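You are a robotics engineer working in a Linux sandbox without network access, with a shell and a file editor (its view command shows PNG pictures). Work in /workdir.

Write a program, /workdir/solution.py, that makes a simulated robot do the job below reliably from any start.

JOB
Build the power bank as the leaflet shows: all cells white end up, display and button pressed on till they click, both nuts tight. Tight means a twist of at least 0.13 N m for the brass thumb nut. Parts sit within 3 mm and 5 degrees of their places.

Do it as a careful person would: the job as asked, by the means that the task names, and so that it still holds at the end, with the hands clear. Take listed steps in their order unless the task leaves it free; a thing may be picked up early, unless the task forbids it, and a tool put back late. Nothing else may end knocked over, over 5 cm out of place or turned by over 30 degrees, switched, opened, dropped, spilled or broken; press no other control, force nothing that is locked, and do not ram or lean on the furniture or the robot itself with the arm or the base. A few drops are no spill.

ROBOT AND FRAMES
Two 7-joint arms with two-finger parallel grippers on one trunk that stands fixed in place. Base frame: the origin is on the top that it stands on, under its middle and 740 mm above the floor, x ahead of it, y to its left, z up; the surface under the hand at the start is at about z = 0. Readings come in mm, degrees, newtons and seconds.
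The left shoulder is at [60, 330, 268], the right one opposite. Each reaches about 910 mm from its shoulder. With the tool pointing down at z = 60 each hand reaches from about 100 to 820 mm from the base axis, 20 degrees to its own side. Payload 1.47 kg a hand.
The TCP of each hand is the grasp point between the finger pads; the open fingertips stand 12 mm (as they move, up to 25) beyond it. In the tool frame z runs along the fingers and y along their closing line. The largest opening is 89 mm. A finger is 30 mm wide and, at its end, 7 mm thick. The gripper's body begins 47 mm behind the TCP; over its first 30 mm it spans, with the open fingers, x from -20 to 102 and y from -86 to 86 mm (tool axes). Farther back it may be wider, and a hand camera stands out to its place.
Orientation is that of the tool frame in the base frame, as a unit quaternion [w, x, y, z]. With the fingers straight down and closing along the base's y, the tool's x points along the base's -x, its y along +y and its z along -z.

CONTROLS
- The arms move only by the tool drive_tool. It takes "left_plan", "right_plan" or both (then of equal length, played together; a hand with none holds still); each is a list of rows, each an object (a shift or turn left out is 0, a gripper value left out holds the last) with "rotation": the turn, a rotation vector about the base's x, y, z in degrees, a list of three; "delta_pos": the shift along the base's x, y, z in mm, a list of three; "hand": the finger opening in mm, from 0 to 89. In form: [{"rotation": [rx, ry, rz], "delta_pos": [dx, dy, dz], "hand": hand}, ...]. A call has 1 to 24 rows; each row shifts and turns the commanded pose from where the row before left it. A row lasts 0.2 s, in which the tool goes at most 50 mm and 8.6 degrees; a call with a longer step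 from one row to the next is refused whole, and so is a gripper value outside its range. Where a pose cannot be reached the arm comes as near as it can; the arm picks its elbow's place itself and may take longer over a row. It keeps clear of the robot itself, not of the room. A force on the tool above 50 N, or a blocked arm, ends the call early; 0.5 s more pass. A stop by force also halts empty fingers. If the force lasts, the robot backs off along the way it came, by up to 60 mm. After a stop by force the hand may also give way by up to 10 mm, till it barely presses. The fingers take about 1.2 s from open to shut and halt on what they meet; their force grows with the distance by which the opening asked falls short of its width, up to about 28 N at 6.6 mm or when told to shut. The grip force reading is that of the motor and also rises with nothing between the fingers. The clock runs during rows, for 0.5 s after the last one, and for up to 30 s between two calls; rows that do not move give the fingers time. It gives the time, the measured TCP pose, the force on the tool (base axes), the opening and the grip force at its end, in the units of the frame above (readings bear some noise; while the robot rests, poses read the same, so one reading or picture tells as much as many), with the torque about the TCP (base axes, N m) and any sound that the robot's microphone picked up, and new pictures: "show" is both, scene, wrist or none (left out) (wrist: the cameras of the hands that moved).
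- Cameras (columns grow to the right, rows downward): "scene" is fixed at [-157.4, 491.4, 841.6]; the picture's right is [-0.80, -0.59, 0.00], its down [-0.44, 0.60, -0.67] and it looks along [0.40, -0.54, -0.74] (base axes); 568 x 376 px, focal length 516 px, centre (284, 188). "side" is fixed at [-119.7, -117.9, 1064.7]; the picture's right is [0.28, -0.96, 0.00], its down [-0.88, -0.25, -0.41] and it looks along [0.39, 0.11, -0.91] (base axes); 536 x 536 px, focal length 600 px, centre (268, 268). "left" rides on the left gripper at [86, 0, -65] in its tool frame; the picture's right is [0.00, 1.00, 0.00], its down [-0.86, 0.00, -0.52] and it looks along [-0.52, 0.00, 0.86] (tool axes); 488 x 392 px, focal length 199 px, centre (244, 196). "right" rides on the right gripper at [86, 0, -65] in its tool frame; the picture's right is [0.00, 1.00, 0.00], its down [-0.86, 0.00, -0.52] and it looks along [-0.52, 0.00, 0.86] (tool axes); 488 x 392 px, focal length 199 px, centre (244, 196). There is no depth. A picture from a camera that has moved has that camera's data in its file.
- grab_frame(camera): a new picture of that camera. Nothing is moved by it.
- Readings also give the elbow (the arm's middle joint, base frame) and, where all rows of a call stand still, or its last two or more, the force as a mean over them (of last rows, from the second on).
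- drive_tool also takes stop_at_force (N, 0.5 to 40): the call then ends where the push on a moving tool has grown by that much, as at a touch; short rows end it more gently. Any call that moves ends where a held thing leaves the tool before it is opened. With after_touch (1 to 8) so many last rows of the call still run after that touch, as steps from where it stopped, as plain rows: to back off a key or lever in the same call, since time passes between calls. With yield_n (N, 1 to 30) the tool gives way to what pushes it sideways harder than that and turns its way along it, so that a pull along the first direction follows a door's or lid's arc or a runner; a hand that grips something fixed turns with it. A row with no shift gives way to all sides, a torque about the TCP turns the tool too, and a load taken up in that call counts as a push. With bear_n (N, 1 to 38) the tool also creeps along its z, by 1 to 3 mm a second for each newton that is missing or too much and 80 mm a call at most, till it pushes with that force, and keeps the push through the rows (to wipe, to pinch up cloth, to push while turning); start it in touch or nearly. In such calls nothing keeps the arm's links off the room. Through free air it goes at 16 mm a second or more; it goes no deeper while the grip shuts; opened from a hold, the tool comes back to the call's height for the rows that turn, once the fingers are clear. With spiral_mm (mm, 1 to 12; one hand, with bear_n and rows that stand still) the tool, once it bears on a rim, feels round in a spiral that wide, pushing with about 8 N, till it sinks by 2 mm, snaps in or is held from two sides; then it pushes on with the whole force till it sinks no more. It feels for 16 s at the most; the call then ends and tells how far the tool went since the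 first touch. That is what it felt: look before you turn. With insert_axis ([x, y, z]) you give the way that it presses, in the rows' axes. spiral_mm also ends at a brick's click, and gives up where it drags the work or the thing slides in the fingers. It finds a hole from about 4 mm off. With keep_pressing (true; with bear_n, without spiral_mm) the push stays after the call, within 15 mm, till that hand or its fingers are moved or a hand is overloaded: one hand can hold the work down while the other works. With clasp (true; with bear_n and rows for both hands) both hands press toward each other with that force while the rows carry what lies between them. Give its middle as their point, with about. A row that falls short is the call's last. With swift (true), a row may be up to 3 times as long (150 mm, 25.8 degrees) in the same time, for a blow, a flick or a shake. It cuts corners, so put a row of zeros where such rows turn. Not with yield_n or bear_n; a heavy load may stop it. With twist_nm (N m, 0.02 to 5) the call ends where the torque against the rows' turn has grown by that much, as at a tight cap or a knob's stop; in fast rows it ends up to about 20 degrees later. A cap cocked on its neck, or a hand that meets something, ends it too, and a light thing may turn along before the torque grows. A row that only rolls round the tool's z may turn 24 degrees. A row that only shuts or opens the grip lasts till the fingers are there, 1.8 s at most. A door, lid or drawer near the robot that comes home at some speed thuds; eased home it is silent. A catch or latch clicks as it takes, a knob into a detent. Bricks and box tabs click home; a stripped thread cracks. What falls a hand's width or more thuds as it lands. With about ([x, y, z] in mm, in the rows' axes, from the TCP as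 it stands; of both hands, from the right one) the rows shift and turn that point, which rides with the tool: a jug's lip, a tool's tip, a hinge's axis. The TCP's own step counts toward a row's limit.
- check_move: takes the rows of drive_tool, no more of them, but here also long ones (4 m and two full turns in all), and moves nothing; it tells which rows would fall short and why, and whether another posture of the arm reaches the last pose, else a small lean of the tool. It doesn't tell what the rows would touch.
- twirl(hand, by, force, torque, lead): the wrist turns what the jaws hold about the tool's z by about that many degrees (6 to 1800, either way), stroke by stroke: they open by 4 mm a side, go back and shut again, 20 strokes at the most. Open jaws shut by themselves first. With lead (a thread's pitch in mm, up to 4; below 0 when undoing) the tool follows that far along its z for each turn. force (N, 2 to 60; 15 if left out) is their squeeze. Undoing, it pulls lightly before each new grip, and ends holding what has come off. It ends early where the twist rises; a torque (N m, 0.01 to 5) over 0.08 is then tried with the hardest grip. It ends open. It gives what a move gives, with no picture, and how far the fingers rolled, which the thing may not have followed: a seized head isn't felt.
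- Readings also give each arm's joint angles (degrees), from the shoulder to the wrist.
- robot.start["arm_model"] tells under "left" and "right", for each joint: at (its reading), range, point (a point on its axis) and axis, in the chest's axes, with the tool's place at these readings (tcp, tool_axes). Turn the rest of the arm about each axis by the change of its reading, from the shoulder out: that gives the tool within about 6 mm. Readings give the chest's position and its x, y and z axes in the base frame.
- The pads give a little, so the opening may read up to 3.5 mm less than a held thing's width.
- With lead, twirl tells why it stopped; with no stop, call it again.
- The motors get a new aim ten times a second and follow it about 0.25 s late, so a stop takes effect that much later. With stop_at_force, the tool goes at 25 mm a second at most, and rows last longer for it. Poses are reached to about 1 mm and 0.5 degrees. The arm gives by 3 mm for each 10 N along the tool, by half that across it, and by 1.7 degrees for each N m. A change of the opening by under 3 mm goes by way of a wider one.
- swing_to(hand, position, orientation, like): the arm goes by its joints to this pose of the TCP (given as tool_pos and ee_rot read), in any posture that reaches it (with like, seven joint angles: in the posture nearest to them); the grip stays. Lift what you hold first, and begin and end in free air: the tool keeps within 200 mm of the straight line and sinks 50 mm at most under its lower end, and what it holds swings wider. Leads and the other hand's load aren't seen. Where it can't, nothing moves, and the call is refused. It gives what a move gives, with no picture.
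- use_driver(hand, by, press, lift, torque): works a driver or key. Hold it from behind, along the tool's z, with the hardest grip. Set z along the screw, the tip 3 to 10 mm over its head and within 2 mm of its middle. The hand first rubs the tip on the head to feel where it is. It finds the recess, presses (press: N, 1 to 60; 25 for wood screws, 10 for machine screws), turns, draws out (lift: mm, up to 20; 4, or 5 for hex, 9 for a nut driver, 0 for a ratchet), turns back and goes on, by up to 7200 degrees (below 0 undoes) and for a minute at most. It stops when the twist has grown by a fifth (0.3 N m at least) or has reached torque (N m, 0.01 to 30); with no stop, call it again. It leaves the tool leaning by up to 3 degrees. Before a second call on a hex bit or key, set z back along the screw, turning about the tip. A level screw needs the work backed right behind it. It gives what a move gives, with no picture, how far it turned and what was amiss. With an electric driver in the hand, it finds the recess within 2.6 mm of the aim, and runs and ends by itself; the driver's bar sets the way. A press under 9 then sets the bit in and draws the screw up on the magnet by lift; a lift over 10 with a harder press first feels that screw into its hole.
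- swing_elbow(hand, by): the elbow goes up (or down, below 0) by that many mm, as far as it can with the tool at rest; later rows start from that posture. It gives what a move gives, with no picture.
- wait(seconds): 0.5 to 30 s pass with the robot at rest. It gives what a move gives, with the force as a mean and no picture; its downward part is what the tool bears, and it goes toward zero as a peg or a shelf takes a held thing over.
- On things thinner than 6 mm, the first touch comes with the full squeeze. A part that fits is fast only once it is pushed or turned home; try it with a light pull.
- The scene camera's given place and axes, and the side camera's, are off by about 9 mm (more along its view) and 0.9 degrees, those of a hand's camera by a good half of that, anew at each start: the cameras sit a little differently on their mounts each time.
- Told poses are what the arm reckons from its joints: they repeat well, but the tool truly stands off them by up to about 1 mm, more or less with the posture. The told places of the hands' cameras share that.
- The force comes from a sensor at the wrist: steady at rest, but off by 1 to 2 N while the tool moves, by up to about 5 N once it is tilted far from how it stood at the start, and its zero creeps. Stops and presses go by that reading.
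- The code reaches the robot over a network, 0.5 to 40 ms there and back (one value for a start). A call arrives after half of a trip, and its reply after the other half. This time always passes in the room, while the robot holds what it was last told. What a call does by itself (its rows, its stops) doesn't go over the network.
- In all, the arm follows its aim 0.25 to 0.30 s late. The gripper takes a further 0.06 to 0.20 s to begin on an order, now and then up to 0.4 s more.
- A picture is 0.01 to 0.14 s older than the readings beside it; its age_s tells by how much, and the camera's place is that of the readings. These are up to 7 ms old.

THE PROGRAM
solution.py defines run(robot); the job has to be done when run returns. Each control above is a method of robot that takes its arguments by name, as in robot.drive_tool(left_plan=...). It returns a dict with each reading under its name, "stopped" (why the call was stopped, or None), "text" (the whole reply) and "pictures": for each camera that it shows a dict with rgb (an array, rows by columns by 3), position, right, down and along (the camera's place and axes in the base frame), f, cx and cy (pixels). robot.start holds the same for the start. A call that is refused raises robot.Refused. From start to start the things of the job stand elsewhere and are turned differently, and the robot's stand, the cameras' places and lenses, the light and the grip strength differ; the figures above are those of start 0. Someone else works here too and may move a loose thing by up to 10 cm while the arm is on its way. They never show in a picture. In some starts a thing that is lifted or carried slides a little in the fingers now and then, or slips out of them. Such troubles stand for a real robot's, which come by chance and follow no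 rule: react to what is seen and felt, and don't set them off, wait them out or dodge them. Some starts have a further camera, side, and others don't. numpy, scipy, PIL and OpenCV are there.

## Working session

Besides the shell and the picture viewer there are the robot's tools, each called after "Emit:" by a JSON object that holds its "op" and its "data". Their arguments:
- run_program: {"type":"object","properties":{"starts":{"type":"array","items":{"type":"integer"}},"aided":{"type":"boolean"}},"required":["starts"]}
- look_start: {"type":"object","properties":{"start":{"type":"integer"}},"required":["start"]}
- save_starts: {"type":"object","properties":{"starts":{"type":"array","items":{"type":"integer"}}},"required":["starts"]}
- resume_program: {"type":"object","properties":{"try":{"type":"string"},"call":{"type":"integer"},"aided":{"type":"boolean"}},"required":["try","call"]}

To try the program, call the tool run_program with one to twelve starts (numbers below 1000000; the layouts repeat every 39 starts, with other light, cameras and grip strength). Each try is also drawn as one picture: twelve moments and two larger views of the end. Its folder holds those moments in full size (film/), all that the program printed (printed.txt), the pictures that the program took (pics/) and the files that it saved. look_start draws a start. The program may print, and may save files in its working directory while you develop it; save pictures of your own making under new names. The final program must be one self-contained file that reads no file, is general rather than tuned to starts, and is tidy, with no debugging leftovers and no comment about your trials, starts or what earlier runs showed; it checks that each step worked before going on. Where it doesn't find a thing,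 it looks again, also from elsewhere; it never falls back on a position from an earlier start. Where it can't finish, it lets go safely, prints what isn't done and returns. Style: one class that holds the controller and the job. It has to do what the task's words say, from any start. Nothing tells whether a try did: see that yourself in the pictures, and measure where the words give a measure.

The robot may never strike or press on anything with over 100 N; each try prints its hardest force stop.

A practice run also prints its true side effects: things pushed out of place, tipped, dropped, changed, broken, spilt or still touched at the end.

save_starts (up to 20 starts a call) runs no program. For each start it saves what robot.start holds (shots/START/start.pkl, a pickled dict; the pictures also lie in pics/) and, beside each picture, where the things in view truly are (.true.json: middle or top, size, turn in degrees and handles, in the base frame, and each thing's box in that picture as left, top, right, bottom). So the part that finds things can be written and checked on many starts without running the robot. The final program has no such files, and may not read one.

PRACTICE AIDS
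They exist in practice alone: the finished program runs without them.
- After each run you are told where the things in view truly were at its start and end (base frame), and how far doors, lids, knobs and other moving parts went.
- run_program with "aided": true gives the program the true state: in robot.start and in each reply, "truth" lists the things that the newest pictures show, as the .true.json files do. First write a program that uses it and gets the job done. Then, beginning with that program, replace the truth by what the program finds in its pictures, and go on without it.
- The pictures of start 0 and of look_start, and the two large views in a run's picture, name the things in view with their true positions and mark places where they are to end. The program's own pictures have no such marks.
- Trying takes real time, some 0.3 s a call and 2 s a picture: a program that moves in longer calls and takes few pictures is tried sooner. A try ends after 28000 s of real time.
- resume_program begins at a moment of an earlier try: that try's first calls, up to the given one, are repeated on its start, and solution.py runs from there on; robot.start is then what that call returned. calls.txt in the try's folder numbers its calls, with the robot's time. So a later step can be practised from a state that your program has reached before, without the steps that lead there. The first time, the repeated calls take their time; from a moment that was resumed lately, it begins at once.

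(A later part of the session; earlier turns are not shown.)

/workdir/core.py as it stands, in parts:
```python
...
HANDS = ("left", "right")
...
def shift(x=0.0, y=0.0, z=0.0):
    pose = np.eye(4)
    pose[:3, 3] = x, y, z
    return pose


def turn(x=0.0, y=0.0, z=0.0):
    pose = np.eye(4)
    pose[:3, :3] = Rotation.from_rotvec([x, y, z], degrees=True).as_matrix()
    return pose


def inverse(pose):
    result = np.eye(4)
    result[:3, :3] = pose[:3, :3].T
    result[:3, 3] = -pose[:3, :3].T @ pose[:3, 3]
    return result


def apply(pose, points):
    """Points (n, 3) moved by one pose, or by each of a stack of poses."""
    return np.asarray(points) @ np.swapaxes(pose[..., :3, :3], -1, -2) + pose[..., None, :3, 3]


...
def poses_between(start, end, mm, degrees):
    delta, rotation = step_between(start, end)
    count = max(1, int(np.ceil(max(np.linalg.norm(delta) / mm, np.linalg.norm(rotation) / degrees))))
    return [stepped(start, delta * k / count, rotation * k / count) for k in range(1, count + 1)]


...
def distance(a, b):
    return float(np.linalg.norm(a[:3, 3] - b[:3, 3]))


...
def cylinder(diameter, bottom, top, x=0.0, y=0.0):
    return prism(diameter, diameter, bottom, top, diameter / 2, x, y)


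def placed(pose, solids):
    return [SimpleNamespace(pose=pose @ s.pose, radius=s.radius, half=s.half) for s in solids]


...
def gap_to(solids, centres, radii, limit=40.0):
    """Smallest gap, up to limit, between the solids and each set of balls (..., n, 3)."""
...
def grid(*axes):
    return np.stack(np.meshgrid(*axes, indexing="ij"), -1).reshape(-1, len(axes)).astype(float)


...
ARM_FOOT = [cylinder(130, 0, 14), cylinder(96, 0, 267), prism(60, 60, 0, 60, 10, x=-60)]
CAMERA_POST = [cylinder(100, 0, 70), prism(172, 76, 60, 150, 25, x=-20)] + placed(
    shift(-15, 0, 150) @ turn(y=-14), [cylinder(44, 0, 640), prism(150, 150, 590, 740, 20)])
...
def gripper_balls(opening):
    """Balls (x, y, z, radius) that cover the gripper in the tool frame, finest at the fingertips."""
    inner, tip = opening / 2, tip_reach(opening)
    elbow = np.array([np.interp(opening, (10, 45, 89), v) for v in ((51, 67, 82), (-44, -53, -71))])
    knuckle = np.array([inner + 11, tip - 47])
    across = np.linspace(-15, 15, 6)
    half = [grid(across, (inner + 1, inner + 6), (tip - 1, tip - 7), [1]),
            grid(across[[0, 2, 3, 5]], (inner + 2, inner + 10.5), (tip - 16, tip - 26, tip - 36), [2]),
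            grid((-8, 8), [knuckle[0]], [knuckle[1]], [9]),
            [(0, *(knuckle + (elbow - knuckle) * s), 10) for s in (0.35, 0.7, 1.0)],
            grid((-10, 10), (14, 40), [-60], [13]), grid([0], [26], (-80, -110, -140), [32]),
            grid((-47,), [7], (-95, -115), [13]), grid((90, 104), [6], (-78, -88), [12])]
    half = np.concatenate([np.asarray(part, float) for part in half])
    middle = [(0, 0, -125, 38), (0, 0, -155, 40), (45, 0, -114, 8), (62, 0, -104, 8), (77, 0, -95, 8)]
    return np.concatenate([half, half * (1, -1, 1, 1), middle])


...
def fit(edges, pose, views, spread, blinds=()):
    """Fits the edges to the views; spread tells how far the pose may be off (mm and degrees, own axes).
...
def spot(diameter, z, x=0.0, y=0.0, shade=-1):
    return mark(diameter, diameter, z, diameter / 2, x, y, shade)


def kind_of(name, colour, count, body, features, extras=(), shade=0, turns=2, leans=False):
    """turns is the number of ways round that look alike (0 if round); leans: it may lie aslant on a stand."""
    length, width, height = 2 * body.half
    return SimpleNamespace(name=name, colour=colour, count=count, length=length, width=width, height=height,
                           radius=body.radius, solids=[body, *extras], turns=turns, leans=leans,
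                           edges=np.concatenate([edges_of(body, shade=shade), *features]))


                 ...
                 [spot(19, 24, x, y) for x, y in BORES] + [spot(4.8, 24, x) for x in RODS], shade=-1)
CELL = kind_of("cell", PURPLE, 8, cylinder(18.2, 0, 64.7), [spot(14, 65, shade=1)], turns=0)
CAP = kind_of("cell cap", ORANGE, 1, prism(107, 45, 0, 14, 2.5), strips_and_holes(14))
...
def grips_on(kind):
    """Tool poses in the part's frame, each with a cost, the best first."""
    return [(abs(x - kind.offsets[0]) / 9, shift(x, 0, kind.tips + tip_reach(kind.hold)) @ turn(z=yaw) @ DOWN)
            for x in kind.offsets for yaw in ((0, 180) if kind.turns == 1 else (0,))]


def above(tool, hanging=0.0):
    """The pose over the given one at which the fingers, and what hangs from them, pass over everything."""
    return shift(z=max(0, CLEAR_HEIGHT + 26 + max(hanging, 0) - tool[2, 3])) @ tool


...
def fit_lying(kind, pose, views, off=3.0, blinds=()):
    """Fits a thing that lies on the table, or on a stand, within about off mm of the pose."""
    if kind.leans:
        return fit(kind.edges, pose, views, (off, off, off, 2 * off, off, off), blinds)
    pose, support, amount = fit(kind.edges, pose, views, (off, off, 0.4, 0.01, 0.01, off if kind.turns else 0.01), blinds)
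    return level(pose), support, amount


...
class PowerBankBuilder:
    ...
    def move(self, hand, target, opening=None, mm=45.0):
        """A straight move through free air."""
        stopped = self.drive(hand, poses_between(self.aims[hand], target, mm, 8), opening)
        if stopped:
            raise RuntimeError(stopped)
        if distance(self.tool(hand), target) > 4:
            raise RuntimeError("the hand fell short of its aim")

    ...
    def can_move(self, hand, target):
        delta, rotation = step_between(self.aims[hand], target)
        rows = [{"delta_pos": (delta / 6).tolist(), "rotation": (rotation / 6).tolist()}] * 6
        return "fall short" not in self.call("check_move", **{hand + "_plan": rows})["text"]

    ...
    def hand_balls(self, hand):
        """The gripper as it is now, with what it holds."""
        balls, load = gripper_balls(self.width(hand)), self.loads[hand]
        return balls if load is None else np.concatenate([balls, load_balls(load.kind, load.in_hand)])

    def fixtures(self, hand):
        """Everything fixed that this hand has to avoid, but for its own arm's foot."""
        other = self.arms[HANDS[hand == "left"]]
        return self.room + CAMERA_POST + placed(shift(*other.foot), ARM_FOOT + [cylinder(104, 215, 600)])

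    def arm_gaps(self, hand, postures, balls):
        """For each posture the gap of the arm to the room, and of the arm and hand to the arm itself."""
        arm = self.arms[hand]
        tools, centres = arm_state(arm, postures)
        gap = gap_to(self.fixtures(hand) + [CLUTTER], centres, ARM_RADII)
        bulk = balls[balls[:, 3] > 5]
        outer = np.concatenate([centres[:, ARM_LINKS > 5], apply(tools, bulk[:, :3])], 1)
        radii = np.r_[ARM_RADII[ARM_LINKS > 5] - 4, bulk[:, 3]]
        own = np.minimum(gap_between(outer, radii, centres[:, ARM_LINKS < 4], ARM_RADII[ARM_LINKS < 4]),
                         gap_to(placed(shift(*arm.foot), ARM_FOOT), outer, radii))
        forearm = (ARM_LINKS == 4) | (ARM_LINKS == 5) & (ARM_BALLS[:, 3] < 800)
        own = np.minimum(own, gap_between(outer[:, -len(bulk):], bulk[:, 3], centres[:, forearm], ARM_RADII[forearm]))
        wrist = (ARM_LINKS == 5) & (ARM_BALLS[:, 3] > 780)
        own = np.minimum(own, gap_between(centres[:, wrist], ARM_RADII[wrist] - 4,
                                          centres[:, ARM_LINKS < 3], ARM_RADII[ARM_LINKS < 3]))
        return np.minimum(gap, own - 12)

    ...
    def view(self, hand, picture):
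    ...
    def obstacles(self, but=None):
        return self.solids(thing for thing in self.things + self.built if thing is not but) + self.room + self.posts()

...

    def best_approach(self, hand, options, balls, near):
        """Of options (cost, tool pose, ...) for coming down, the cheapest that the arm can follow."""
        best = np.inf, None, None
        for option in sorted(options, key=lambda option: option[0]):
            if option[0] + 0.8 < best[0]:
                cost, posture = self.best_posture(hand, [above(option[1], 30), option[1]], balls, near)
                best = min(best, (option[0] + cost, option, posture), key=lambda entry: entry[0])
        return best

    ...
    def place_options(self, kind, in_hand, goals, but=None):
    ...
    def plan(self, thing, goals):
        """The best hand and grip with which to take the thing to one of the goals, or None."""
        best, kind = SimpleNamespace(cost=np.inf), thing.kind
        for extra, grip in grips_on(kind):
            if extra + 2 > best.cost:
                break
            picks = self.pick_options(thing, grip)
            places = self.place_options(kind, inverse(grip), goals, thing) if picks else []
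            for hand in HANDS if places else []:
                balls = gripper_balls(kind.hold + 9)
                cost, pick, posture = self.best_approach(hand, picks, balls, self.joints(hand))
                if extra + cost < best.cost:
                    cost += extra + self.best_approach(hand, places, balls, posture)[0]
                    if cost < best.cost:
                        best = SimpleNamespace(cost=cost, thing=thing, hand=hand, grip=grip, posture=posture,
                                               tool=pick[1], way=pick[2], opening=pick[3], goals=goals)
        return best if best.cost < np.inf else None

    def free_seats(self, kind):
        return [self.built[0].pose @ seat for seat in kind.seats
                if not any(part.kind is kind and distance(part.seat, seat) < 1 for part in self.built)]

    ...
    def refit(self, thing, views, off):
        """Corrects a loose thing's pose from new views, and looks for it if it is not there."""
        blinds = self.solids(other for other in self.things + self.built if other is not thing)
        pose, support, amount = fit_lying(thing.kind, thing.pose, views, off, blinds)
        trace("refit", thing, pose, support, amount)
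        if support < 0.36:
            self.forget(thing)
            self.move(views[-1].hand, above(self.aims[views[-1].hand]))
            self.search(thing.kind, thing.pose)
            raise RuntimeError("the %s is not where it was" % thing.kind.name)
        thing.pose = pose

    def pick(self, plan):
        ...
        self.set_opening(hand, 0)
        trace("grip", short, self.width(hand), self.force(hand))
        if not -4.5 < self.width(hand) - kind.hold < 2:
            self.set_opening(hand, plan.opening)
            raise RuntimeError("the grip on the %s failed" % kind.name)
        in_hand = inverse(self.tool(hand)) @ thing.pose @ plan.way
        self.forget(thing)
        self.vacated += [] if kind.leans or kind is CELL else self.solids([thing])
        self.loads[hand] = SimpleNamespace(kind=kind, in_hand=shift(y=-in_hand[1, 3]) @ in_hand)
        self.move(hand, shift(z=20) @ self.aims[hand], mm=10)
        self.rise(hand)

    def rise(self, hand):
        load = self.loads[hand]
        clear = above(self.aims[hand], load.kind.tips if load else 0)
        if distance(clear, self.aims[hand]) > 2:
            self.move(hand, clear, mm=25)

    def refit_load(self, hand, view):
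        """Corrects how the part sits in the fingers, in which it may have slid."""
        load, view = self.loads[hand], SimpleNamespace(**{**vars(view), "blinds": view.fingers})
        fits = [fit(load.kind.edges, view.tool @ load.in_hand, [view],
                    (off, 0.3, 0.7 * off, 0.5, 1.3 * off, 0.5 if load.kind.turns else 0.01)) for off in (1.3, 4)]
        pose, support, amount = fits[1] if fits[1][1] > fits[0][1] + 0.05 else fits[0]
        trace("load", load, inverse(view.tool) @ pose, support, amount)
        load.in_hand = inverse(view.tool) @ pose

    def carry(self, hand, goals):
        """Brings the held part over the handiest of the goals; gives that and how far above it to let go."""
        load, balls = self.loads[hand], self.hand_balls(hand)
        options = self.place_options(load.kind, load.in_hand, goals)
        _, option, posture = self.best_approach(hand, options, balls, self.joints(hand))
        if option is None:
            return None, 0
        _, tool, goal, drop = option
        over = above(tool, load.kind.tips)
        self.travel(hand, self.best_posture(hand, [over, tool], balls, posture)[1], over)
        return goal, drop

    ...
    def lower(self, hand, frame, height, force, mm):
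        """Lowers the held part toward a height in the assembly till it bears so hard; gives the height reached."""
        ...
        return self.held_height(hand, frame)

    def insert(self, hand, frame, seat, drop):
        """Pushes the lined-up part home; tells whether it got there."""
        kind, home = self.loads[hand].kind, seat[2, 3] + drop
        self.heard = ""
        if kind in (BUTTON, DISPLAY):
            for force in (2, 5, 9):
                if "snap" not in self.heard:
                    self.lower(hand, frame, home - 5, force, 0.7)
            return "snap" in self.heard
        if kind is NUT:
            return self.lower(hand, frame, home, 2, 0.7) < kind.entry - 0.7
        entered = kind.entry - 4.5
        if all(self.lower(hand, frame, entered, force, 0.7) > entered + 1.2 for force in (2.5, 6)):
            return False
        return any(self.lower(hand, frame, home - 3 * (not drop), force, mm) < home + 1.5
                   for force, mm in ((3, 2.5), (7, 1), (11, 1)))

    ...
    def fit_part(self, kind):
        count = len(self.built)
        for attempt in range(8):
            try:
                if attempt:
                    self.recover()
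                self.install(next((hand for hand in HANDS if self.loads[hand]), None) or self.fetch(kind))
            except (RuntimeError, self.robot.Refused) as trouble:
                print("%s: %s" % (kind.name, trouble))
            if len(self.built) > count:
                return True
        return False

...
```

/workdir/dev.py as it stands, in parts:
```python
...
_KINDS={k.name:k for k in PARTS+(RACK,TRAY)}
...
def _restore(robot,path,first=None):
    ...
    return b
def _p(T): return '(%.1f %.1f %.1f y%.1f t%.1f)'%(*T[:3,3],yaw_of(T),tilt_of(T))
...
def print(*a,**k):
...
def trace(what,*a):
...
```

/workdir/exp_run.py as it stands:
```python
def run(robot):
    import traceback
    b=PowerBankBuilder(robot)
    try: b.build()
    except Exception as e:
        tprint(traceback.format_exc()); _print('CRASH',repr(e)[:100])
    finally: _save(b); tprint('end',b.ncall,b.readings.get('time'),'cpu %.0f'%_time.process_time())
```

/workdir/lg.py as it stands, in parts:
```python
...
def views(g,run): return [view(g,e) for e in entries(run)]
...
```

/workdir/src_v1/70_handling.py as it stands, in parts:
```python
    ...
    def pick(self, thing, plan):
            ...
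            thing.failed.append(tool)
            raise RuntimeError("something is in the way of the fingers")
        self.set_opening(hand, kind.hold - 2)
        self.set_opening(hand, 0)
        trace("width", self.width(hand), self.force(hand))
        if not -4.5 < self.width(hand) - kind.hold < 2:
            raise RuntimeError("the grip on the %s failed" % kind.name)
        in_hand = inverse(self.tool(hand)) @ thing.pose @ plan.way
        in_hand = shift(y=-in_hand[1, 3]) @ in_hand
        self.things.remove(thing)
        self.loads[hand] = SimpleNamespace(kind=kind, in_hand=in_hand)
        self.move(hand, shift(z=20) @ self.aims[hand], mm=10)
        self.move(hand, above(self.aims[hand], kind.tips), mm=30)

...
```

```bash
cd /workdir && python3 - <<'E'
def sub(p,*pairs):
    s=open(p).read()
    for a,b in pairs:
        assert s.count(a)==1,(p,a,s.count(a)); s=s.replace(a,b)
    open(p,'w').write(s)
open('ed.py','w').write('''def sub(p,*pairs):
    p='/workdir/src/'+p; s=open(p).read()
    for a,b in pairs:
        assert s.count(a)==1,(p,a,s.count(a)); s=s.replace(a,b)
    open(p,'w').write(s)
''')
sub('src/20_robot.py',("* s), 10) for s in (0.35, 0.7, 1.0)]","* s), 12.5) for s in (0.3, 0.55, 0.8, 1.0)]"))
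sub('src/35_parts.py',("cylinder(18.2, 0, 64.7), [spot(14, 65, shade=1)]","cylinder(18.1, 0.7, 64.2), [spot(13.7, 65, shade=1)]"),
 ("    length, width, height = 2 * body.half\n","    length, width, height = 2 * body.half[0], 2 * body.half[1], body.pose[2, 3] + body.half[2]\n"))
sub('src/50_motion.py',('''        other = self.arms[HANDS[hand == "left"]]
        return self.room + CAMERA_POST + placed(shift(*other.foot), ARM_FOOT + [cylinder(104, 215, 600)])
''','''        return self.room + CAMERA_POST + self.parked_arm(HANDS[hand == "left"])

    def parked_arm(self, hand):
        return placed(shift(*self.arms[hand].foot), ARM_FOOT + [cylinder(104, 215, 600)])
'''),
("""        return np.minimum(gap, own - 12)""","""        other = gap_to(self.parked_arm(HANDS[hand == "left"]), outer, radii, 60.0)
        return np.minimum.reduce([gap, own - 12, other - 22])"""))
sub('src/70_handling.py',
("""    def best_approach(self, hand, options, balls, near):""","""    def best_approach(self, hand, kind, options, balls, near):"""),
("[above(option[1], 30), option[1]]","[above(option[1], kind.tips + 8), option[1]]"),
("self.best_approach(hand, picks,","self.best_approach(hand, kind, picks,"),
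("self.best_approach(hand, places,","self.best_approach(hand, kind, places,"),
("self.best_approach(hand, options,","self.best_approach(hand, load.kind, options,"),
("""        trace("refit", thing, pose, support, amount)
        if support < 0.36:""","""        if len(views) > 1:
            support = fit_lying(thing.kind, pose, views[-1:], 0.5, blinds)[1]
        trace("refit", thing, pose, support, amount)
        if support < 0.36:"""),
("""        self.loads[hand] = SimpleNamespace(kind=kind, in_hand=shift(y=-in_hand[1, 3]) @ in_hand)""",
"""        in_hand = shift(y=-in_hand[1, 3]) @ in_hand
        self.loads[hand] = SimpleNamespace(kind=kind, in_hand=in_hand, gripped=in_hand)"""),
("""        fits = [fit(load.kind.edges, view.tool @ load.in_hand, [view],
                    (off, 0.3, 0.7 * off, 0.5, 1.3 * off, 0.5 if load.kind.turns else 0.01)) for off in (1.3, 4)]
        pose, support, amount = fits[1] if fits[1][1] > fits[0][1] + 0.05 else fits[0]
        trace("load", load, inverse(view.tool) @ pose, support, amount)
""","""        yaw = 0.5 if load.kind.turns else 0.01
        firm, slid = (fit(load.kind.edges, view.tool @ load.gripped, [view], spread)
                      for spread in ((0.8, 0.3, 0.4, 0.4, 0.8, yaw), (4, 0.3, 4, 0.5, 6, yaw)))
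        pose, support, amount = slid if slid[1] > firm[1] + 0.1 else firm
        trace("load", load, inverse(view.tool) @ pose, support, amount)
        if pose is slid[0]:
            trace("SLID", firm[1], slid[1])
            load.gripped = inverse(view.tool) @ pose
"""),
("""        return any(self.lower(hand, frame, home - 3 * (not drop), force, mm) < home + 1.5
""","""        return any(self.lower(hand, frame, home - 3 * (not drop), force, mm) < seat[2, 3] + kind.drop + 1.5
"""),
("""            self.rise(hand)
            if lost:
                self.search""","""            self.back_out(hand)
            if lost:
                self.search"""),
("""    def refit_load(""","""    def back_out(self, hand):
        \"\"\"Rises straight up, or, if the arm cannot, on a clear way that turns and leans toward its own foot.\"\"\"
        load, start, balls = self.loads[hand], self.aims[hand], self.hand_balls(hand)
        clear = above(start, load.kind.tips if load else 0)
        if distance(clear, start) < 2 or self.can_move(hand, clear):
            return self.rise(hand)
        inward = (self.arms[hand].foot - start[:3, 3]) * (1, 1, 0)
        for lean, yaw in grid((0, 25, -25, 50), (0, 25, -25, 50, -50)):
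            target = shift(*(lean * inward / np.linalg.norm(inward))) @ clear @ turn(z=yaw)
            way = apply(np.array([start] + poses_between(start, target, 5, 5)), balls[:, :3])
            gaps = gap_to(self.obstacles(), way, balls[:, 3])
            if gaps.min() >= min(gaps[0], 2) and self.can_move(hand, target):
                return self.move(hand, target, mm=10)
        raise RuntimeError("the %s hand cannot rise" % hand)

    def refit_load("""),
("for attempt in range(8):\n            try:","for attempt in range(4):\n            try:"))
E
./build.sh exp_run.py && cat > t8.py <<'E'
exec(open('/workdir/core.py').read()); exec(open('/workdir/dev.py').read())
b=_restore(None,'runs/033_start1/state_0616.pkl','runs/033_start1/state_0042.pkl')
for t in b.things: t.kind=_KINDS[t.kind.name]
t=[t for t in b.things if t.kind is CELL][0]
p=b.plan(t,b.free_seats(CELL)); print(p and (p.hand,p.cost,_p(p.tool)))
b=_restore(None,'runs/033_start0/state_0222.pkl','runs/033_start0/state_0037.pkl')
t=[t for t in b.things if t.kind is CELL][0]
print([(round(o[0],1),o[3]) for o in sorted(b.place_options(CELL,inverse(grips_on(CELL)[0][1]),b.free_seats(CELL)),key=lambda o:o[0])][:12])
E
python3 t8.py
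```

```text
1632 solution.py
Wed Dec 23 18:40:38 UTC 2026
('right', np.float64(6.014333102773771), '(232.7 313.7 77.2 y-137.6 t0.0)')
[(np.float64(1.9), np.int64(0)), (np.float64(1.9), np.int64(0)), (np.float64(3.3), np.int64(14)), (np.float64(3.3), np.int64(14)), (np.float64(3.3), np.int64(14)), (np.float64(3.3), np.int64(14)), (np.float64(3.3), np.int64(14)), (np.float64(3.3), np.int64(14)), (np.float64(3.3), np.int64(14)), (np.float64(3.3), np.int64(14)), (np.float64(3.3), np.int64(14)), (np.float64(3.3), np.int64(14))]
```

Emit:
{"op": "run_program", "data": {"starts": [0,1,2,3,4,7,8,9,10,11,12,14], "aided": true}}

```text
start 0: the program ran to its end; ended at 588 s after 390 calls; force stops 0; side effects: pb cell4 is still touched; picture: runs/034_start0/film.png
truly, at the start (base frame, mm): power bank base middle [273.0, 28.0, 54.0], turned 173.0 degrees; green contact plate middle [207.0, -165.0, 11.0], turned -82.0 degrees; black cell holder middle [221.0, -356.0, 12.0], turned -139.0 degrees; purple cell middle [341.0, 260.0, 33.0], turned -32.0 degrees; purple cell middle [255.0, 217.0, 33.0], turned -43.0 degrees; purple cell middle [255.0, 167.0, 33.0], turned 4.0 degrees; purple cell middle [404.0, -197.0, 33.0], turned -111.0 degrees; purple cell middle [41.0, 196.0, 33.0], turned 104.0 degrees; purple cell middle [205.0, 217.0, 33.0], turned 145.0 degrees; purple cell middle [205.0, 167.0, 33.0], turned -168.0 degrees; purple cell middle [145.0, -190.0, 33.0], turned 46.0 degrees; orange cell cap middle [310.0, -176.0, 7.0], turned 161.0 degrees; white spacer middle [112.0, 61.0, 5.0], turned -139.0 degrees; white spacer middle [95.0, -59.0, 5.0], turned 71.0 degrees; blue control board middle [312.0, 174.0, 12.0], turned -94.0 degrees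; silver case middle [429.0, 14.0, 40.0], turned -78.0 degrees
truly, at the end (base frame, mm): power bank base middle [273.0, 28.0, 54.0], turned 173.0 degrees; green contact plate middle [273.0, 28.0, 5.0], turned -7.0 degrees; black cell holder middle [274.0, 27.0, 20.0], turned 173.0 degrees; purple cell middle [303.0, 13.0, 40.0], turned 4.0 degrees; purple cell middle [285.0, 36.0, 40.0], turned -52.0 degrees; purple cell middle [306.0, 34.0, 40.0], turned -22.0 degrees; purple cell middle [283.0, 16.0, 40.0], turned -135.0 degrees; purple cell middle [40.0, 196.0, 158.0], turned 104.0 degrees; purple cell middle [241.0, 21.0, 40.0], turned 94.0 degrees; purple cell middle [264.0, 39.0, 40.0], turned 167.0 degrees; purple cell middle [244.0, 42.0, 40.0], turned 42.0 degrees; orange cell cap middle [310.0, -176.0, 7.0], turned 161.0 degrees; white spacer middle [112.0, 61.0, 5.0], turned -139.0 degrees; white spacer middle [95.0, -59.0, 5.0], turned 71.0 degrees; blue control board middle [312.0, 174.0, 12.0], turned -94.0 degrees; silver case middle [429.0, 14.0, 40.0], turned -78.0 degrees
cell: no clear way for the left arm
cell: no clear way for the left arm
cell: no clear way for the left arm
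cell: no clear way for the left arm
Not done from the cell on.

start 1: the program ran to its end; ended at 782 s after 537 calls; force stops 0; side effects: pb spacer0 is still touched; picture: runs/034_start1/film.png
truly, at the start (base frame, mm): power bank base middle [174.0, 30.0, 54.0], turned -13.0 degrees; green contact plate middle [179.0, -114.0, 7.0], turned -110.0 degrees; black cell holder middle [78.0, -120.0, 12.0], turned 104.0 degrees; purple cell middle [255.0, 268.0, 33.0], turned -90.0 degrees; purple cell middle [255.0, 217.0, 33.0], turned -43.0 degrees; purple cell middle [255.0, 168.0, 33.0], turned 4.0 degrees; purple cell middle [255.0, 117.0, 33.0], turned 51.0 degrees; purple cell middle [234.0, 313.0, 33.0], turned -74.0 degrees; purple cell middle [205.0, 217.0, 33.0], turned 145.0 degrees; purple cell middle [205.0, 168.0, 33.0], turned -168.0 degrees; purple cell middle [205.0, 117.0, 33.0], turned -121.0 degrees; orange cell cap middle [292.0, -183.0, 7.0], turned -71.0 degrees; white spacer middle [159.0, -215.0, 5.0], turned 158.0 degrees; white spacer middle [261.0, -38.0, 5.0], turned 45.0 degrees; blue control board middle [321.0, 249.0, 13.0], turned -83.0 degrees; silver case middle [393.0, 38.0, 40.0], turned 54.0 degrees
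truly, at the end (base frame, mm): power bank base middle [174.0, 29.0, 54.0], turned -13.0 degrees; green contact plate middle [175.0, 29.0, 5.0], turned -12.0 degrees; black cell holder middle [175.0, 29.0, 20.0], turned 168.0 degrees; purple cell middle [146.0, 46.0, 40.0], turned -48.0 degrees; purple cell middle [188.0, 38.0, 40.0], turned -51.0 degrees; purple cell middle [162.0, 21.0, 40.0], turned 80.0 degrees; purple cell middle [183.0, 17.0, 40.0], turned 83.0 degrees; purple cell middle [203.0, 12.0, 40.0], turned -115.0 degrees; purple cell middle [167.0, 42.0, 40.0], turned 104.0 degrees; purple cell middle [142.0, 26.0, 40.0], turned 148.0 degrees; purple cell middle [208.0, 33.0, 40.0], turned -147.0 degrees; orange cell cap middle [175.0, 29.0, 68.0], turned -13.0 degrees; white spacer middle [159.0, -214.0, 132.0], turned 157.0 degrees; white spacer middle [128.0, 39.0, 80.0], turned 3.0 degrees; blue control board middle [321.0, 249.0, 13.0], turned -83.0 degrees; silver case middle [393.0, 38.0, 40.0], turned 54.0 degrees
spacer: no clear way for the right arm
spacer: no clear way for the right arm
spacer: no clear way for the right arm
spacer: no clear way for the right arm
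Not done from the spacer on.

start 2: the program ran to its end; ended at 1526 s after 858 calls; force stops 0; side effects: none; picture: runs/034_start2/film.png
truly, at the start (base frame, mm): power bank base middle [301.0, -395.0, 54.0], turned 19.0 degrees; green contact plate middle [255.0, -538.0, 11.0], turned -79.0 degrees; black cell holder middle [143.0, -530.0, 12.0], turned -62.0 degrees; purple cell middle [305.0, -83.0, 33.0], turned -90.0 degrees; purple cell middle [305.0, -133.0, 33.0], turned -43.0 degrees; purple cell middle [305.0, -183.0, 33.0], turned 4.0 degrees; purple cell middle [304.0, -266.0, 33.0], turned -47.0 degrees; purple cell middle [145.0, -84.0, 33.0], turned -100.0 degrees; purple cell middle [255.0, -133.0, 33.0], turned 145.0 degrees; purple cell middle [255.0, -183.0, 33.0], turned -168.0 degrees; purple cell middle [207.0, -403.0, 33.0], turned -104.0 degrees; orange cell cap middle [454.0, -513.0, 7.0], turned -91.0 degrees; white spacer middle [417.0, -647.0, 5.0], turned 146.0 degrees; white spacer middle [375.0, -299.0, 5.0], turned -175.0 degrees; blue control board middle [392.0, -38.0, 7.0], turned -9.0 degrees; silver case middle [465.0, -374.0, 40.0], turned 154.0 degrees
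truly, at the end (base frame, mm): power bank base middle [171.0, 33.0, 54.0], turned 88.0 degrees; green contact plate middle [171.0, 33.0, 5.0], turned -92.0 degrees; black cell holder middle [171.0, 33.0, 20.0], turned 88.0 degrees; purple cell middle [160.0, 1.0, 40.0], turned -152.0 degrees; purple cell middle [183.0, 63.0, 40.0], turned 32.0 degrees; purple cell middle [181.0, 1.0, 40.0], turned 18.0 degrees; purple cell middle [183.0, 43.0, 40.0], turned 23.0 degrees; purple cell middle [162.0, 44.0, 40.0], turned -82.0 degrees; purple cell middle [160.0, 22.0, 40.0], turned 155.0 degrees; purple cell middle [182.0, 22.0, 40.0], turned 154.0 degrees; purple cell middle [162.0, 64.0, 40.0], turned 152.0 degrees; orange cell cap middle [171.0, 33.0, 68.0], turned -92.0 degrees; white spacer middle [170.0, -14.0, 80.0], turned -111.0 degrees; white spacer middle [173.0, 81.0, 80.0], turned -84.0 degrees; blue control board middle [172.0, 33.0, 92.0], turned 88.0 degrees; silver case middle [172.0, 33.0, 52.0], turned -92.0 degrees
cell: no clear way for the right arm
done

start 3: the program ran to its end; ended at 1063 s after 740 calls; force stops 0; side effects: pb button is still touched; picture: runs/034_start3/film.png
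truly, at the start (base frame, mm): power bank base middle [245.0, -16.0, 54.0], turned 1.0 degrees; green contact plate middle [251.0, -206.0, 11.0], turned -89.0 degrees; black cell holder middle [240.0, -362.0, 12.0], turned -137.0 degrees; purple cell middle [467.0, 275.0, 33.0], turned -58.0 degrees; purple cell middle [305.0, 167.0, 33.0], turned -43.0 degrees; purple cell middle [439.0, 30.0, 33.0], turned 150.0 degrees; purple cell middle [357.0, -208.0, 33.0], turned 171.0 degrees; purple cell middle [248.0, 268.0, 33.0], turned -150.0 degrees; purple cell middle [255.0, 167.0, 33.0], turned 145.0 degrees; purple cell middle [255.0, 117.0, 33.0], turned -168.0 degrees; purple cell middle [255.0, 67.0, 33.0], turned -121.0 degrees; orange cell cap middle [358.0, -419.0, 7.0], turned 110.0 degrees; white spacer middle [344.0, -134.0, 5.0], turned -70.0 degrees; white spacer middle [392.0, -216.0, 5.0], turned 24.0 degrees; blue control board middle [130.0, 160.0, 7.0], turned -174.0 degrees; silver case middle [433.0, -62.0, 40.0], turned -33.0 degrees
truly, at the end (base frame, mm): power bank base middle [245.0, -16.0, 54.0], turned 0.0 degrees; green contact plate middle [245.0, -16.0, 5.0], turned 1.0 degrees; black cell holder middle [245.0, -16.0, 20.0], turned -179.0 degrees; purple cell middle [213.0, -6.0, 40.0], turned -132.0 degrees; purple cell middle [276.0, -5.0, 40.0], turned -72.0 degrees; purple cell middle [234.0, -5.0, 40.0], turned -164.0 degrees; purple cell middle [277.0, -26.0, 40.0], turned 177.0 degrees; purple cell middle [255.0, -5.0, 40.0], turned -113.0 degrees; purple cell middle [234.0, -27.0, 40.0], turned 171.0 degrees; purple cell middle [255.0, -26.0, 40.0], turned 150.0 degrees; purple cell middle [213.0, -27.0, 40.0], turned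 -132.0 degrees; orange cell cap middle [245.0, -16.0, 68.0], turned -179.0 degrees; white spacer middle [293.0, -16.0, 80.0], turned -103.0 degrees; white spacer middle [197.0, -17.0, 80.0], turned 115.0 degrees; blue control board middle [245.0, -16.0, 92.0], turned -179.0 degrees; silver case middle [412.0, -12.0, 40.0], turned -34.0 degrees
cell: the cell is not where it was
button: the button is not where it was
button: the button is not where it was
button: the button is not where it was
button: the button does not go on
Not done from the button on.

start 4: the program ran to its end; ended at 178 s after 89 calls; force stops 0; side effects: none; picture: runs/034_start4/film.png
truly, at the start (base frame, mm): power bank base middle [213.0, -40.0, 54.0], turned -2.0 degrees; green contact plate middle [260.0, -158.0, 11.0], turned -88.0 degrees; black cell holder middle [167.0, -244.0, 12.0], turned 103.0 degrees; purple cell middle [305.0, 268.0, 33.0], turned -90.0 degrees; purple cell middle [305.0, 217.0, 33.0], turned -43.0 degrees; purple cell middle [305.0, 168.0, 33.0], turned 4.0 degrees; purple cell middle [317.0, 26.0, 33.0], turned 110.0 degrees; purple cell middle [181.0, 350.0, 33.0], turned -172.0 degrees; purple cell middle [255.0, 217.0, 33.0], turned 145.0 degrees; purple cell middle [255.0, 168.0, 33.0], turned -168.0 degrees; purple cell middle [255.0, 117.0, 33.0], turned -121.0 degrees; orange cell cap middle [384.0, -383.0, 7.0], turned -42.0 degrees; white spacer middle [239.0, -322.0, 5.0], turned 69.0 degrees; white spacer middle [309.0, -259.0, 5.0], turned -154.0 degrees; blue control board middle [369.0, -137.0, 7.0], turned -162.0 degrees; silver case middle [452.0, -11.0, 40.0], turned -95.0 degrees
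truly, at the end (base frame, mm): power bank base middle [213.0, -40.0, 54.0], turned -2.0 degrees; green contact plate middle [213.0, -39.0, 6.0], turned -2.0 degrees; black cell holder middle [167.0, -244.0, 12.0], turned 103.0 degrees; purple cell middle [305.0, 268.0, 33.0], turned -90.0 degrees; purple cell middle [305.0, 217.0, 33.0], turned -43.0 degrees; purple cell middle [305.0, 168.0, 33.0], turned 4.0 degrees; purple cell middle [317.0, 26.0, 33.0], turned 110.0 degrees; purple cell middle [181.0, 350.0, 33.0], turned -172.0 degrees; purple cell middle [255.0, 217.0, 33.0], turned 145.0 degrees; purple cell middle [255.0, 168.0, 33.0], turned -168.0 degrees; purple cell middle [255.0, 117.0, 33.0], turned -121.0 degrees; orange cell cap middle [384.0, -383.0, 7.0], turned -42.0 degrees; white spacer middle [239.0, -322.0, 5.0], turned 69.0 degrees; white spacer middle [309.0, -259.0, 5.0], turned -154.0 degrees; blue control board middle [369.0, -137.0, 7.0], turned -162.0 degrees; silver case middle [452.0, -11.0, 40.0], turned -95.0 degrees
cell holder: no clear way for the left arm
cell holder: no clear way for the left arm
cell holder: no clear way for the left arm
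cell holder: no clear way for the left arm
Not done from the cell holder on.

start 7: the program ran to its end; ended at 218 s after 119 calls; force stops 0; side effects: none; picture: runs/034_start7/film.png
truly, at the start (base frame, mm): power bank base middle [178.0, -112.0, 54.0], turned -74.0 degrees; green contact plate middle [249.0, -399.0, 11.0], turned -113.0 degrees; black cell holder middle [352.0, -183.0, 12.0], turned -102.0 degrees; purple cell middle [326.0, 70.0, 33.0], turned -92.0 degrees; purple cell middle [305.0, -33.0, 33.0], turned -43.0 degrees; purple cell middle [347.0, -93.0, 33.0], turned 94.0 degrees; purple cell middle [241.0, -226.0, 33.0], turned -156.0 degrees; purple cell middle [147.0, 11.0, 33.0], turned 5.0 degrees; purple cell middle [255.0, -33.0, 33.0], turned 145.0 degrees; purple cell middle [255.0, -83.0, 33.0], turned -168.0 degrees; purple cell middle [255.0, -133.0, 33.0], turned -121.0 degrees; orange cell cap middle [216.0, -284.0, 7.0], turned 174.0 degrees; white spacer middle [160.0, -635.0, 5.0], turned -84.0 degrees; white spacer middle [388.0, -509.0, 5.0], turned 6.0 degrees; blue control board middle [409.0, -46.0, 14.0], turned -83.0 degrees; silver case middle [448.0, -201.0, 40.0], turned -90.0 degrees
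truly, at the end (base frame, mm): power bank base middle [210.0, 81.0, 54.0], turned 30.0 degrees; green contact plate middle [210.0, 80.0, 6.0], turned -149.0 degrees; black cell holder middle [352.0, -183.0, 12.0], turned -102.0 degrees; purple cell middle [326.0, 70.0, 33.0], turned -92.0 degrees; purple cell middle [305.0, -33.0, 33.0], turned -43.0 degrees; purple cell middle [347.0, -93.0, 33.0], turned 94.0 degrees; purple cell middle [241.0, -226.0, 33.0], turned -156.0 degrees; purple cell middle [147.0, 11.0, 33.0], turned 5.0 degrees; purple cell middle [255.0, -33.0, 33.0], turned 145.0 degrees; purple cell middle [255.0, -83.0, 33.0], turned -168.0 degrees; purple cell middle [255.0, -133.0, 33.0], turned -121.0 degrees; orange cell cap middle [216.0, -284.0, 7.0], turned 174.0 degrees; blue control board middle [409.0, -46.0, 14.0], turned -83.0 degrees; silver case middle [448.0, -201.0, 40.0], turned -90.0 degrees; grey top plate middle [485.0, -60.0, 12.0], turned -89.0 degrees; charge display middle [331.0, -298.0, 5.0], turned 10.0 degrees
cell holder: no cell holder is found within reach
cell holder: no cell holder is found within reach
cell holder: no cell holder is found within reach
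cell holder: no cell holder is found within reach
Not done from the cell holder on.

start 8: the program ran to its end; ended at 1638 s after 892 calls; force stops 0; side effects: none; picture: runs/034_start8/film.png
truly, at the start (base frame, mm): power bank base middle [333.0, 23.0, 54.0], turned 11.0 degrees; green contact plate middle [155.0, -177.0, 3.0], turned -100.0 degrees; black cell holder middle [206.0, -368.0, 12.0], turned -101.0 degrees; purple cell middle [305.0, 218.0, 33.0], turned -90.0 degrees; purple cell middle [305.0, 167.0, 33.0], turned -43.0 degrees; purple cell middle [305.0, 118.0, 33.0], turned 4.0 degrees; purple cell middle [371.0, -174.0, 33.0], turned 11.0 degrees; purple cell middle [157.0, 163.0, 33.0], turned 34.0 degrees; purple cell middle [255.0, 167.0, 33.0], turned 145.0 degrees; purple cell middle [255.0, 118.0, 33.0], turned -168.0 degrees; purple cell middle [162.0, -90.0, 33.0], turned -11.0 degrees; orange cell cap middle [390.0, -285.0, 7.0], turned 90.0 degrees; white spacer middle [490.0, -308.0, 5.0], turned 23.0 degrees; white spacer middle [333.0, -306.0, 5.0], turned 14.0 degrees; blue control board middle [371.0, 173.0, 14.0], turned -73.0 degrees; silver case middle [474.0, -30.0, 40.0], turned -83.0 degrees
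truly, at the end (base frame, mm): power bank base middle [336.0, 20.0, 54.0], turned 5.0 degrees; green contact plate middle [336.0, 20.0, 5.0], turned -174.0 degrees; black cell holder middle [337.0, 20.0, 20.0], turned -175.0 degrees; purple cell middle [325.0, 30.0, 40.0], turned -101.0 degrees; purple cell middle [327.0, 9.0, 40.0], turned 4.0 degrees; purple cell middle [306.0, 7.0, 40.0], turned -2.0 degrees; purple cell middle [346.0, 31.0, 40.0], turned 26.0 degrees; purple cell middle [305.0, 28.0, 40.0], turned 76.0 degrees; purple cell middle [367.0, 33.0, 40.0], turned 119.0 degrees; purple cell middle [348.0, 10.0, 40.0], turned -178.0 degrees; orange cell cap middle [337.0, 20.0, 68.0], turned -175.0 degrees; white spacer middle [290.0, 15.0, 80.0], turned 26.0 degrees; white spacer middle [384.0, 24.0, 80.0], turned 66.0 degrees; blue control board middle [337.0, 19.0, 92.0], turned 6.0 degrees; silver case middle [337.0, 19.0, 52.0], turned 5.0 degrees; grey top plate middle [337.0, 19.0, 96.0], turned 5.0 degrees
cell holder: something is in the way of the fingers
cell holder: something is in the way of the fingers
cell holder: something is in the way of the fingers
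done

start 9: the program ran to its end; ended at 658 s after 428 calls; force stops 0; side effects: none; picture: runs/034_start9/film.png
truly, at the start (base frame, mm): power bank base middle [329.0, -81.0, 54.0], turned -93.0 degrees; green contact plate middle [241.0, -223.0, 10.0], turned -79.0 degrees; black cell holder middle [210.0, -384.0, 12.0], turned -90.0 degrees; purple cell middle [305.0, 218.0, 33.0], turned -90.0 degrees; purple cell middle [305.0, 167.0, 33.0], turned -43.0 degrees; purple cell middle [305.0, 118.0, 33.0], turned 4.0 degrees; purple cell middle [394.0, -117.0, 33.0], turned -166.0 degrees; purple cell middle [126.0, 261.0, 33.0], turned -174.0 degrees; purple cell middle [255.0, 167.0, 33.0], turned 145.0 degrees; purple cell middle [255.0, 118.0, 33.0], turned -168.0 degrees; purple cell middle [237.0, -33.0, 33.0], turned 99.0 degrees; orange cell cap middle [116.0, -157.0, 7.0], turned -33.0 degrees; white spacer middle [358.0, 13.0, 5.0], turned -86.0 degrees; white spacer middle [288.0, -413.0, 5.0], turned 129.0 degrees; blue control board middle [385.0, 192.0, 13.0], turned -102.0 degrees; silver case middle [139.0, -26.0, 40.0], turned 94.0 degrees
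truly, at the end (base frame, mm): power bank base middle [330.0, -81.0, 54.0], turned -93.0 degrees; green contact plate middle [330.0, -81.0, 5.0], turned -93.0 degrees; black cell holder middle [330.0, -81.0, 20.0], turned 87.0 degrees; purple cell middle [343.0, -49.0, 40.0], turned -160.0 degrees; purple cell middle [318.0, -111.0, 40.0], turned -100.0 degrees; purple cell middle [341.0, -92.0, 40.0], turned 22.0 degrees; purple cell middle [340.0, -112.0, 40.0], turned -141.0 degrees; purple cell middle [126.0, 261.0, 33.0], turned -174.0 degrees; purple cell middle [319.0, -90.0, 40.0], turned 109.0 degrees; purple cell middle [322.0, -49.0, 40.0], turned 165.0 degrees; purple cell middle [342.0, -71.0, 40.0], turned 115.0 degrees; orange cell cap middle [116.0, -157.0, 7.0], turned -33.0 degrees; white spacer middle [358.0, 13.0, 5.0], turned -86.0 degrees; white spacer middle [288.0, -413.0, 5.0], turned 129.0 degrees; blue control board middle [385.0, 192.0, 13.0], turned -102.0 degrees; silver case middle [139.0, -26.0, 40.0], turned 94.0 degrees
cell: no cell is found within reach
cell: no cell is found within reach
cell: no cell is found within reach
cell: no cell is found within reach
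Not done from the cell on.

start 10: the program ran to its end; ended at 1631 s after 903 calls; force stops 1, the hardest at 50 N; side effects: none; picture: runs/034_start10/film.png
truly, at the start (base frame, mm): power bank base middle [307.0, -73.0, 54.0], turned 115.0 degrees; green contact plate middle [198.0, -143.0, 11.0], turned -67.0 degrees; black cell holder middle [546.0, -290.0, 12.0], turned 15.0 degrees; purple cell middle [255.0, 268.0, 33.0], turned -90.0 degrees; purple cell middle [301.0, 232.0, 33.0], turned 148.0 degrees; purple cell middle [255.0, 168.0, 33.0], turned 4.0 degrees; purple cell middle [405.0, 70.0, 33.0], turned -61.0 degrees; purple cell middle [239.0, 333.0, 33.0], turned 157.0 degrees; purple cell middle [205.0, 217.0, 33.0], turned 145.0 degrees; purple cell middle [205.0, 168.0, 33.0], turned -168.0 degrees; purple cell middle [193.0, 88.0, 33.0], turned -35.0 degrees; orange cell cap middle [180.0, 3.0, 7.0], turned -169.0 degrees; white spacer middle [78.0, -101.0, 5.0], turned 7.0 degrees; white spacer middle [252.0, -257.0, 5.0], turned 91.0 degrees; blue control board middle [311.0, 74.0, 16.0], turned -90.0 degrees; silver case middle [423.0, -57.0, 40.0], turned -77.0 degrees
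truly, at the end (base frame, mm): power bank base middle [309.0, -73.0, 54.0], turned 114.0 degrees; green contact plate middle [309.0, -73.0, 5.0], turned -66.0 degrees; black cell holder middle [309.0, -72.0, 20.0], turned 114.0 degrees; purple cell middle [312.0, -105.0, 40.0], turned -125.0 degrees; purple cell middle [306.0, -39.0, 40.0], turned 125.0 degrees; purple cell middle [324.0, -78.0, 40.0], turned 32.0 degrees; purple cell middle [314.0, -58.0, 40.0], turned -58.0 degrees; purple cell middle [303.0, -86.0, 40.0], turned 128.0 degrees; purple cell middle [295.0, -67.0, 40.0], turned 142.0 degrees; purple cell middle [287.0, -47.0, 40.0], turned 81.0 degrees; purple cell middle [332.0, -97.0, 40.0], turned -22.0 degrees; orange cell cap middle [309.0, -72.0, 68.0], turned 114.0 degrees; white spacer middle [290.0, -30.0, 80.0], turned -1.0 degrees; white spacer middle [328.0, -116.0, 80.0], turned 85.0 degrees; blue control board middle [309.0, -73.0, 92.0], turned -66.0 degrees; silver case middle [309.0, -72.0, 52.0], turned -66.0 degrees
done

start 11: the program ran to its end; ended at 1261 s after 848 calls; force stops 0; side effects: none; picture: runs/034_start11/film.png
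truly, at the start (base frame, mm): power bank base middle [181.0, 13.0, 54.0], turned -171.0 degrees; green contact plate middle [197.0, -111.0, 3.0], turned -85.0 degrees; black cell holder middle [419.0, -252.0, 12.0], turned -166.0 degrees; purple cell middle [305.0, 217.0, 33.0], turned -90.0 degrees; purple cell middle [305.0, 167.0, 33.0], turned -43.0 degrees; purple cell middle [337.0, 110.0, 33.0], turned 13.0 degrees; purple cell middle [313.0, -170.0, 33.0], turned 113.0 degrees; purple cell middle [292.0, 255.0, 33.0], turned 84.0 degrees; purple cell middle [255.0, 167.0, 33.0], turned 145.0 degrees; purple cell middle [255.0, 117.0, 33.0], turned -168.0 degrees; purple cell middle [280.0, -11.0, 33.0], turned 96.0 degrees; orange cell cap middle [584.0, -335.0, 7.0], turned -37.0 degrees; white spacer middle [253.0, -70.0, 5.0], turned -12.0 degrees; white spacer middle [270.0, -137.0, 5.0], turned -68.0 degrees; blue control board middle [388.0, 130.0, 15.0], turned -92.0 degrees; silver case middle [368.0, -11.0, 40.0], turned -55.0 degrees
truly, at the end (base frame, mm): power bank base middle [181.0, 22.0, 54.0], turned -164.0 degrees; green contact plate middle [181.0, 22.0, 5.0], turned 16.0 degrees; black cell holder middle [181.0, 21.0, 20.0], turned -164.0 degrees; purple cell middle [188.0, 35.0, 40.0], turned -111.0 degrees; purple cell middle [208.0, 40.0, 40.0], turned 49.0 degrees; purple cell middle [174.0, 9.0, 40.0], turned 107.0 degrees; purple cell middle [168.0, 29.0, 40.0], turned -28.0 degrees; purple cell middle [148.0, 23.0, 40.0], turned 127.0 degrees; purple cell middle [194.0, 14.0, 40.0], turned 175.0 degrees; purple cell middle [214.0, 20.0, 40.0], turned -63.0 degrees; purple cell middle [153.0, 3.0, 40.0], turned 120.0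 degrees; orange cell cap middle [181.0, 22.0, 68.0], turned 16.0 degrees; white spacer middle [227.0, 35.0, 80.0], turned 34.0 degrees; white spacer middle [136.0, 8.0, 80.0], turned -55.0 degrees; blue control board middle [181.0, 21.0, 92.0], turned -164.0 degrees; silver case middle [368.0, -11.0, 40.0], turned -55.0 degrees
cell: the power bank is not where it was
cell: the cell does not go on
button: no button is found within reach
button: no button is found within reach
button: no button is found within reach
button: no button is found within reach
Not done from the button on.

start 12: the program ran to its end; ended at 821 s after 526 calls; force stops 0; side effects: none; picture: runs/034_start12/film.png
truly, at the start (base frame, mm): power bank base middle [134.0, 103.0, 54.0], turned -112.0 degrees; green contact plate middle [316.0, -195.0, 3.0], turned -85.0 degrees; black cell holder middle [400.0, -143.0, 12.0], turned 93.0 degrees; purple cell middle [305.0, 267.0, 33.0], turned -90.0 degrees; purple cell middle [305.0, 217.0, 33.0], turned -43.0 degrees; purple cell middle [305.0, 167.0, 33.0], turned 4.0 degrees; purple cell middle [304.0, 62.0, 33.0], turned -83.0 degrees; purple cell middle [196.0, 239.0, 33.0], turned 95.0 degrees; purple cell middle [255.0, 217.0, 33.0], turned 145.0 degrees; purple cell middle [255.0, 167.0, 33.0], turned -168.0 degrees; purple cell middle [255.0, 117.0, 33.0], turned -121.0 degrees; orange cell cap middle [361.0, -417.0, 7.0], turned -44.0 degrees; white spacer middle [71.0, -96.0, 5.0], turned 15.0 degrees; white spacer middle [560.0, -235.0, 5.0], turned -49.0 degrees; blue control board middle [379.0, 274.0, 11.0], turned -61.0 degrees; silver case middle [432.0, 10.0, 40.0], turned 138.0 degrees
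truly, at the end (base frame, mm): power bank base middle [181.0, -31.0, 54.0], turned -120.0 degrees; green contact plate middle [180.0, -31.0, 5.0], turned -120.0 degrees; black cell holder middle [181.0, -31.0, 20.0], turned 60.0 degrees; purple cell middle [156.0, -53.0, 40.0], turned -92.0 degrees; purple cell middle [175.0, -63.0, 40.0], turned -40.0 degrees; purple cell middle [206.0, -8.0, 40.0], turned 19.0 degrees; purple cell middle [188.0, 2.0, 40.0], turned -99.0 degrees; purple cell middle [185.0, -45.0, 40.0], turned 120.0 degrees; purple cell middle [195.0, -27.0, 40.0], turned 96.0 degrees; purple cell middle [177.0, -16.0, 40.0], turned -90.0 degrees; purple cell middle [167.0, -35.0, 40.0], turned -131.0 degrees; orange cell cap middle [181.0, -30.0, 68.0], turned 60.0 degrees; white spacer middle [204.0, 10.0, 80.0], turned -1.0 degrees; blue control board middle [379.0, 274.0, 11.0], turned -61.0 degrees; silver case middle [432.0, 10.0, 40.0], turned 138.0 degrees; grey top plate middle [480.0, 192.0, 12.0], turned -88.0 degrees
cell holder: the cell holder is not where it was
spacer: no spacer is found within reach
spacer: no spacer is found within reach
spacer: no spacer is found within reach
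spacer: no spacer is found within reach
Not done from the spacer on.

start 14: the program ran to its end; ended at 219 s after 108 calls; force stops 0; side effects: pb base is still touched; picture: runs/034_start14/film.png
truly, at the start (base frame, mm): power bank base middle [174.0, -208.0, 54.0], turned 93.0 degrees; green contact plate middle [286.0, -207.0, 8.0], turned -66.0 degrees; black cell holder middle [157.0, -43.0, 12.0], turned 132.0 degrees; purple cell middle [344.0, 254.0, 33.0], turned -89.0 degrees; purple cell middle [305.0, 167.0, 33.0], turned -43.0 degrees; purple cell middle [305.0, 118.0, 33.0], turned 4.0 degrees; purple cell middle [374.0, 65.0, 33.0], turned 173.0 degrees; purple cell middle [202.0, 316.0, 33.0], turned -32.0 degrees; purple cell middle [255.0, 167.0, 33.0], turned 145.0 degrees; purple cell middle [255.0, 118.0, 33.0], turned -168.0 degrees; purple cell middle [253.0, -56.0, 33.0], turned 161.0 degrees; orange cell cap middle [442.0, -117.0, 7.0], turned 0.0 degrees; white spacer middle [466.0, -185.0, 5.0], turned 82.0 degrees; white spacer middle [457.0, -227.0, 5.0], turned 166.0 degrees; blue control board middle [112.0, 118.0, 7.0], turned 60.0 degrees; silver case middle [452.0, -39.0, 40.0], turned 165.0 degrees
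truly, at the end (base frame, mm): power bank base middle [174.0, -208.0, 182.0], turned 94.0 degrees; green contact plate middle [286.0, -207.0, 8.0], turned -66.0 degrees; black cell holder middle [157.0, -43.0, 12.0], turned 132.0 degrees; purple cell middle [344.0, 254.0, 33.0], turned -89.0 degrees; purple cell middle [305.0, 167.0, 33.0], turned -43.0 degrees; purple cell middle [305.0, 118.0, 33.0], turned 4.0 degrees; purple cell middle [374.0, 65.0, 33.0], turned 173.0 degrees; purple cell middle [202.0, 316.0, 33.0], turned -32.0 degrees; purple cell middle [255.0, 167.0, 33.0], turned 145.0 degrees; purple cell middle [255.0, 118.0, 33.0], turned -168.0 degrees; purple cell middle [253.0, -56.0, 33.0], turned 161.0 degrees; orange cell cap middle [442.0, -117.0, 7.0], turned 0.0 degrees; white spacer middle [466.0, -185.0, 5.0], turned 82.0 degrees; white spacer middle [457.0, -227.0, 5.0], turned 166.0 degrees; blue control board middle [112.0, 118.0, 7.0], turned 60.0 degrees; silver case middle [452.0, -39.0, 40.0], turned 165.0 degrees
CRASH RuntimeError('no clear way for the right arm')
```

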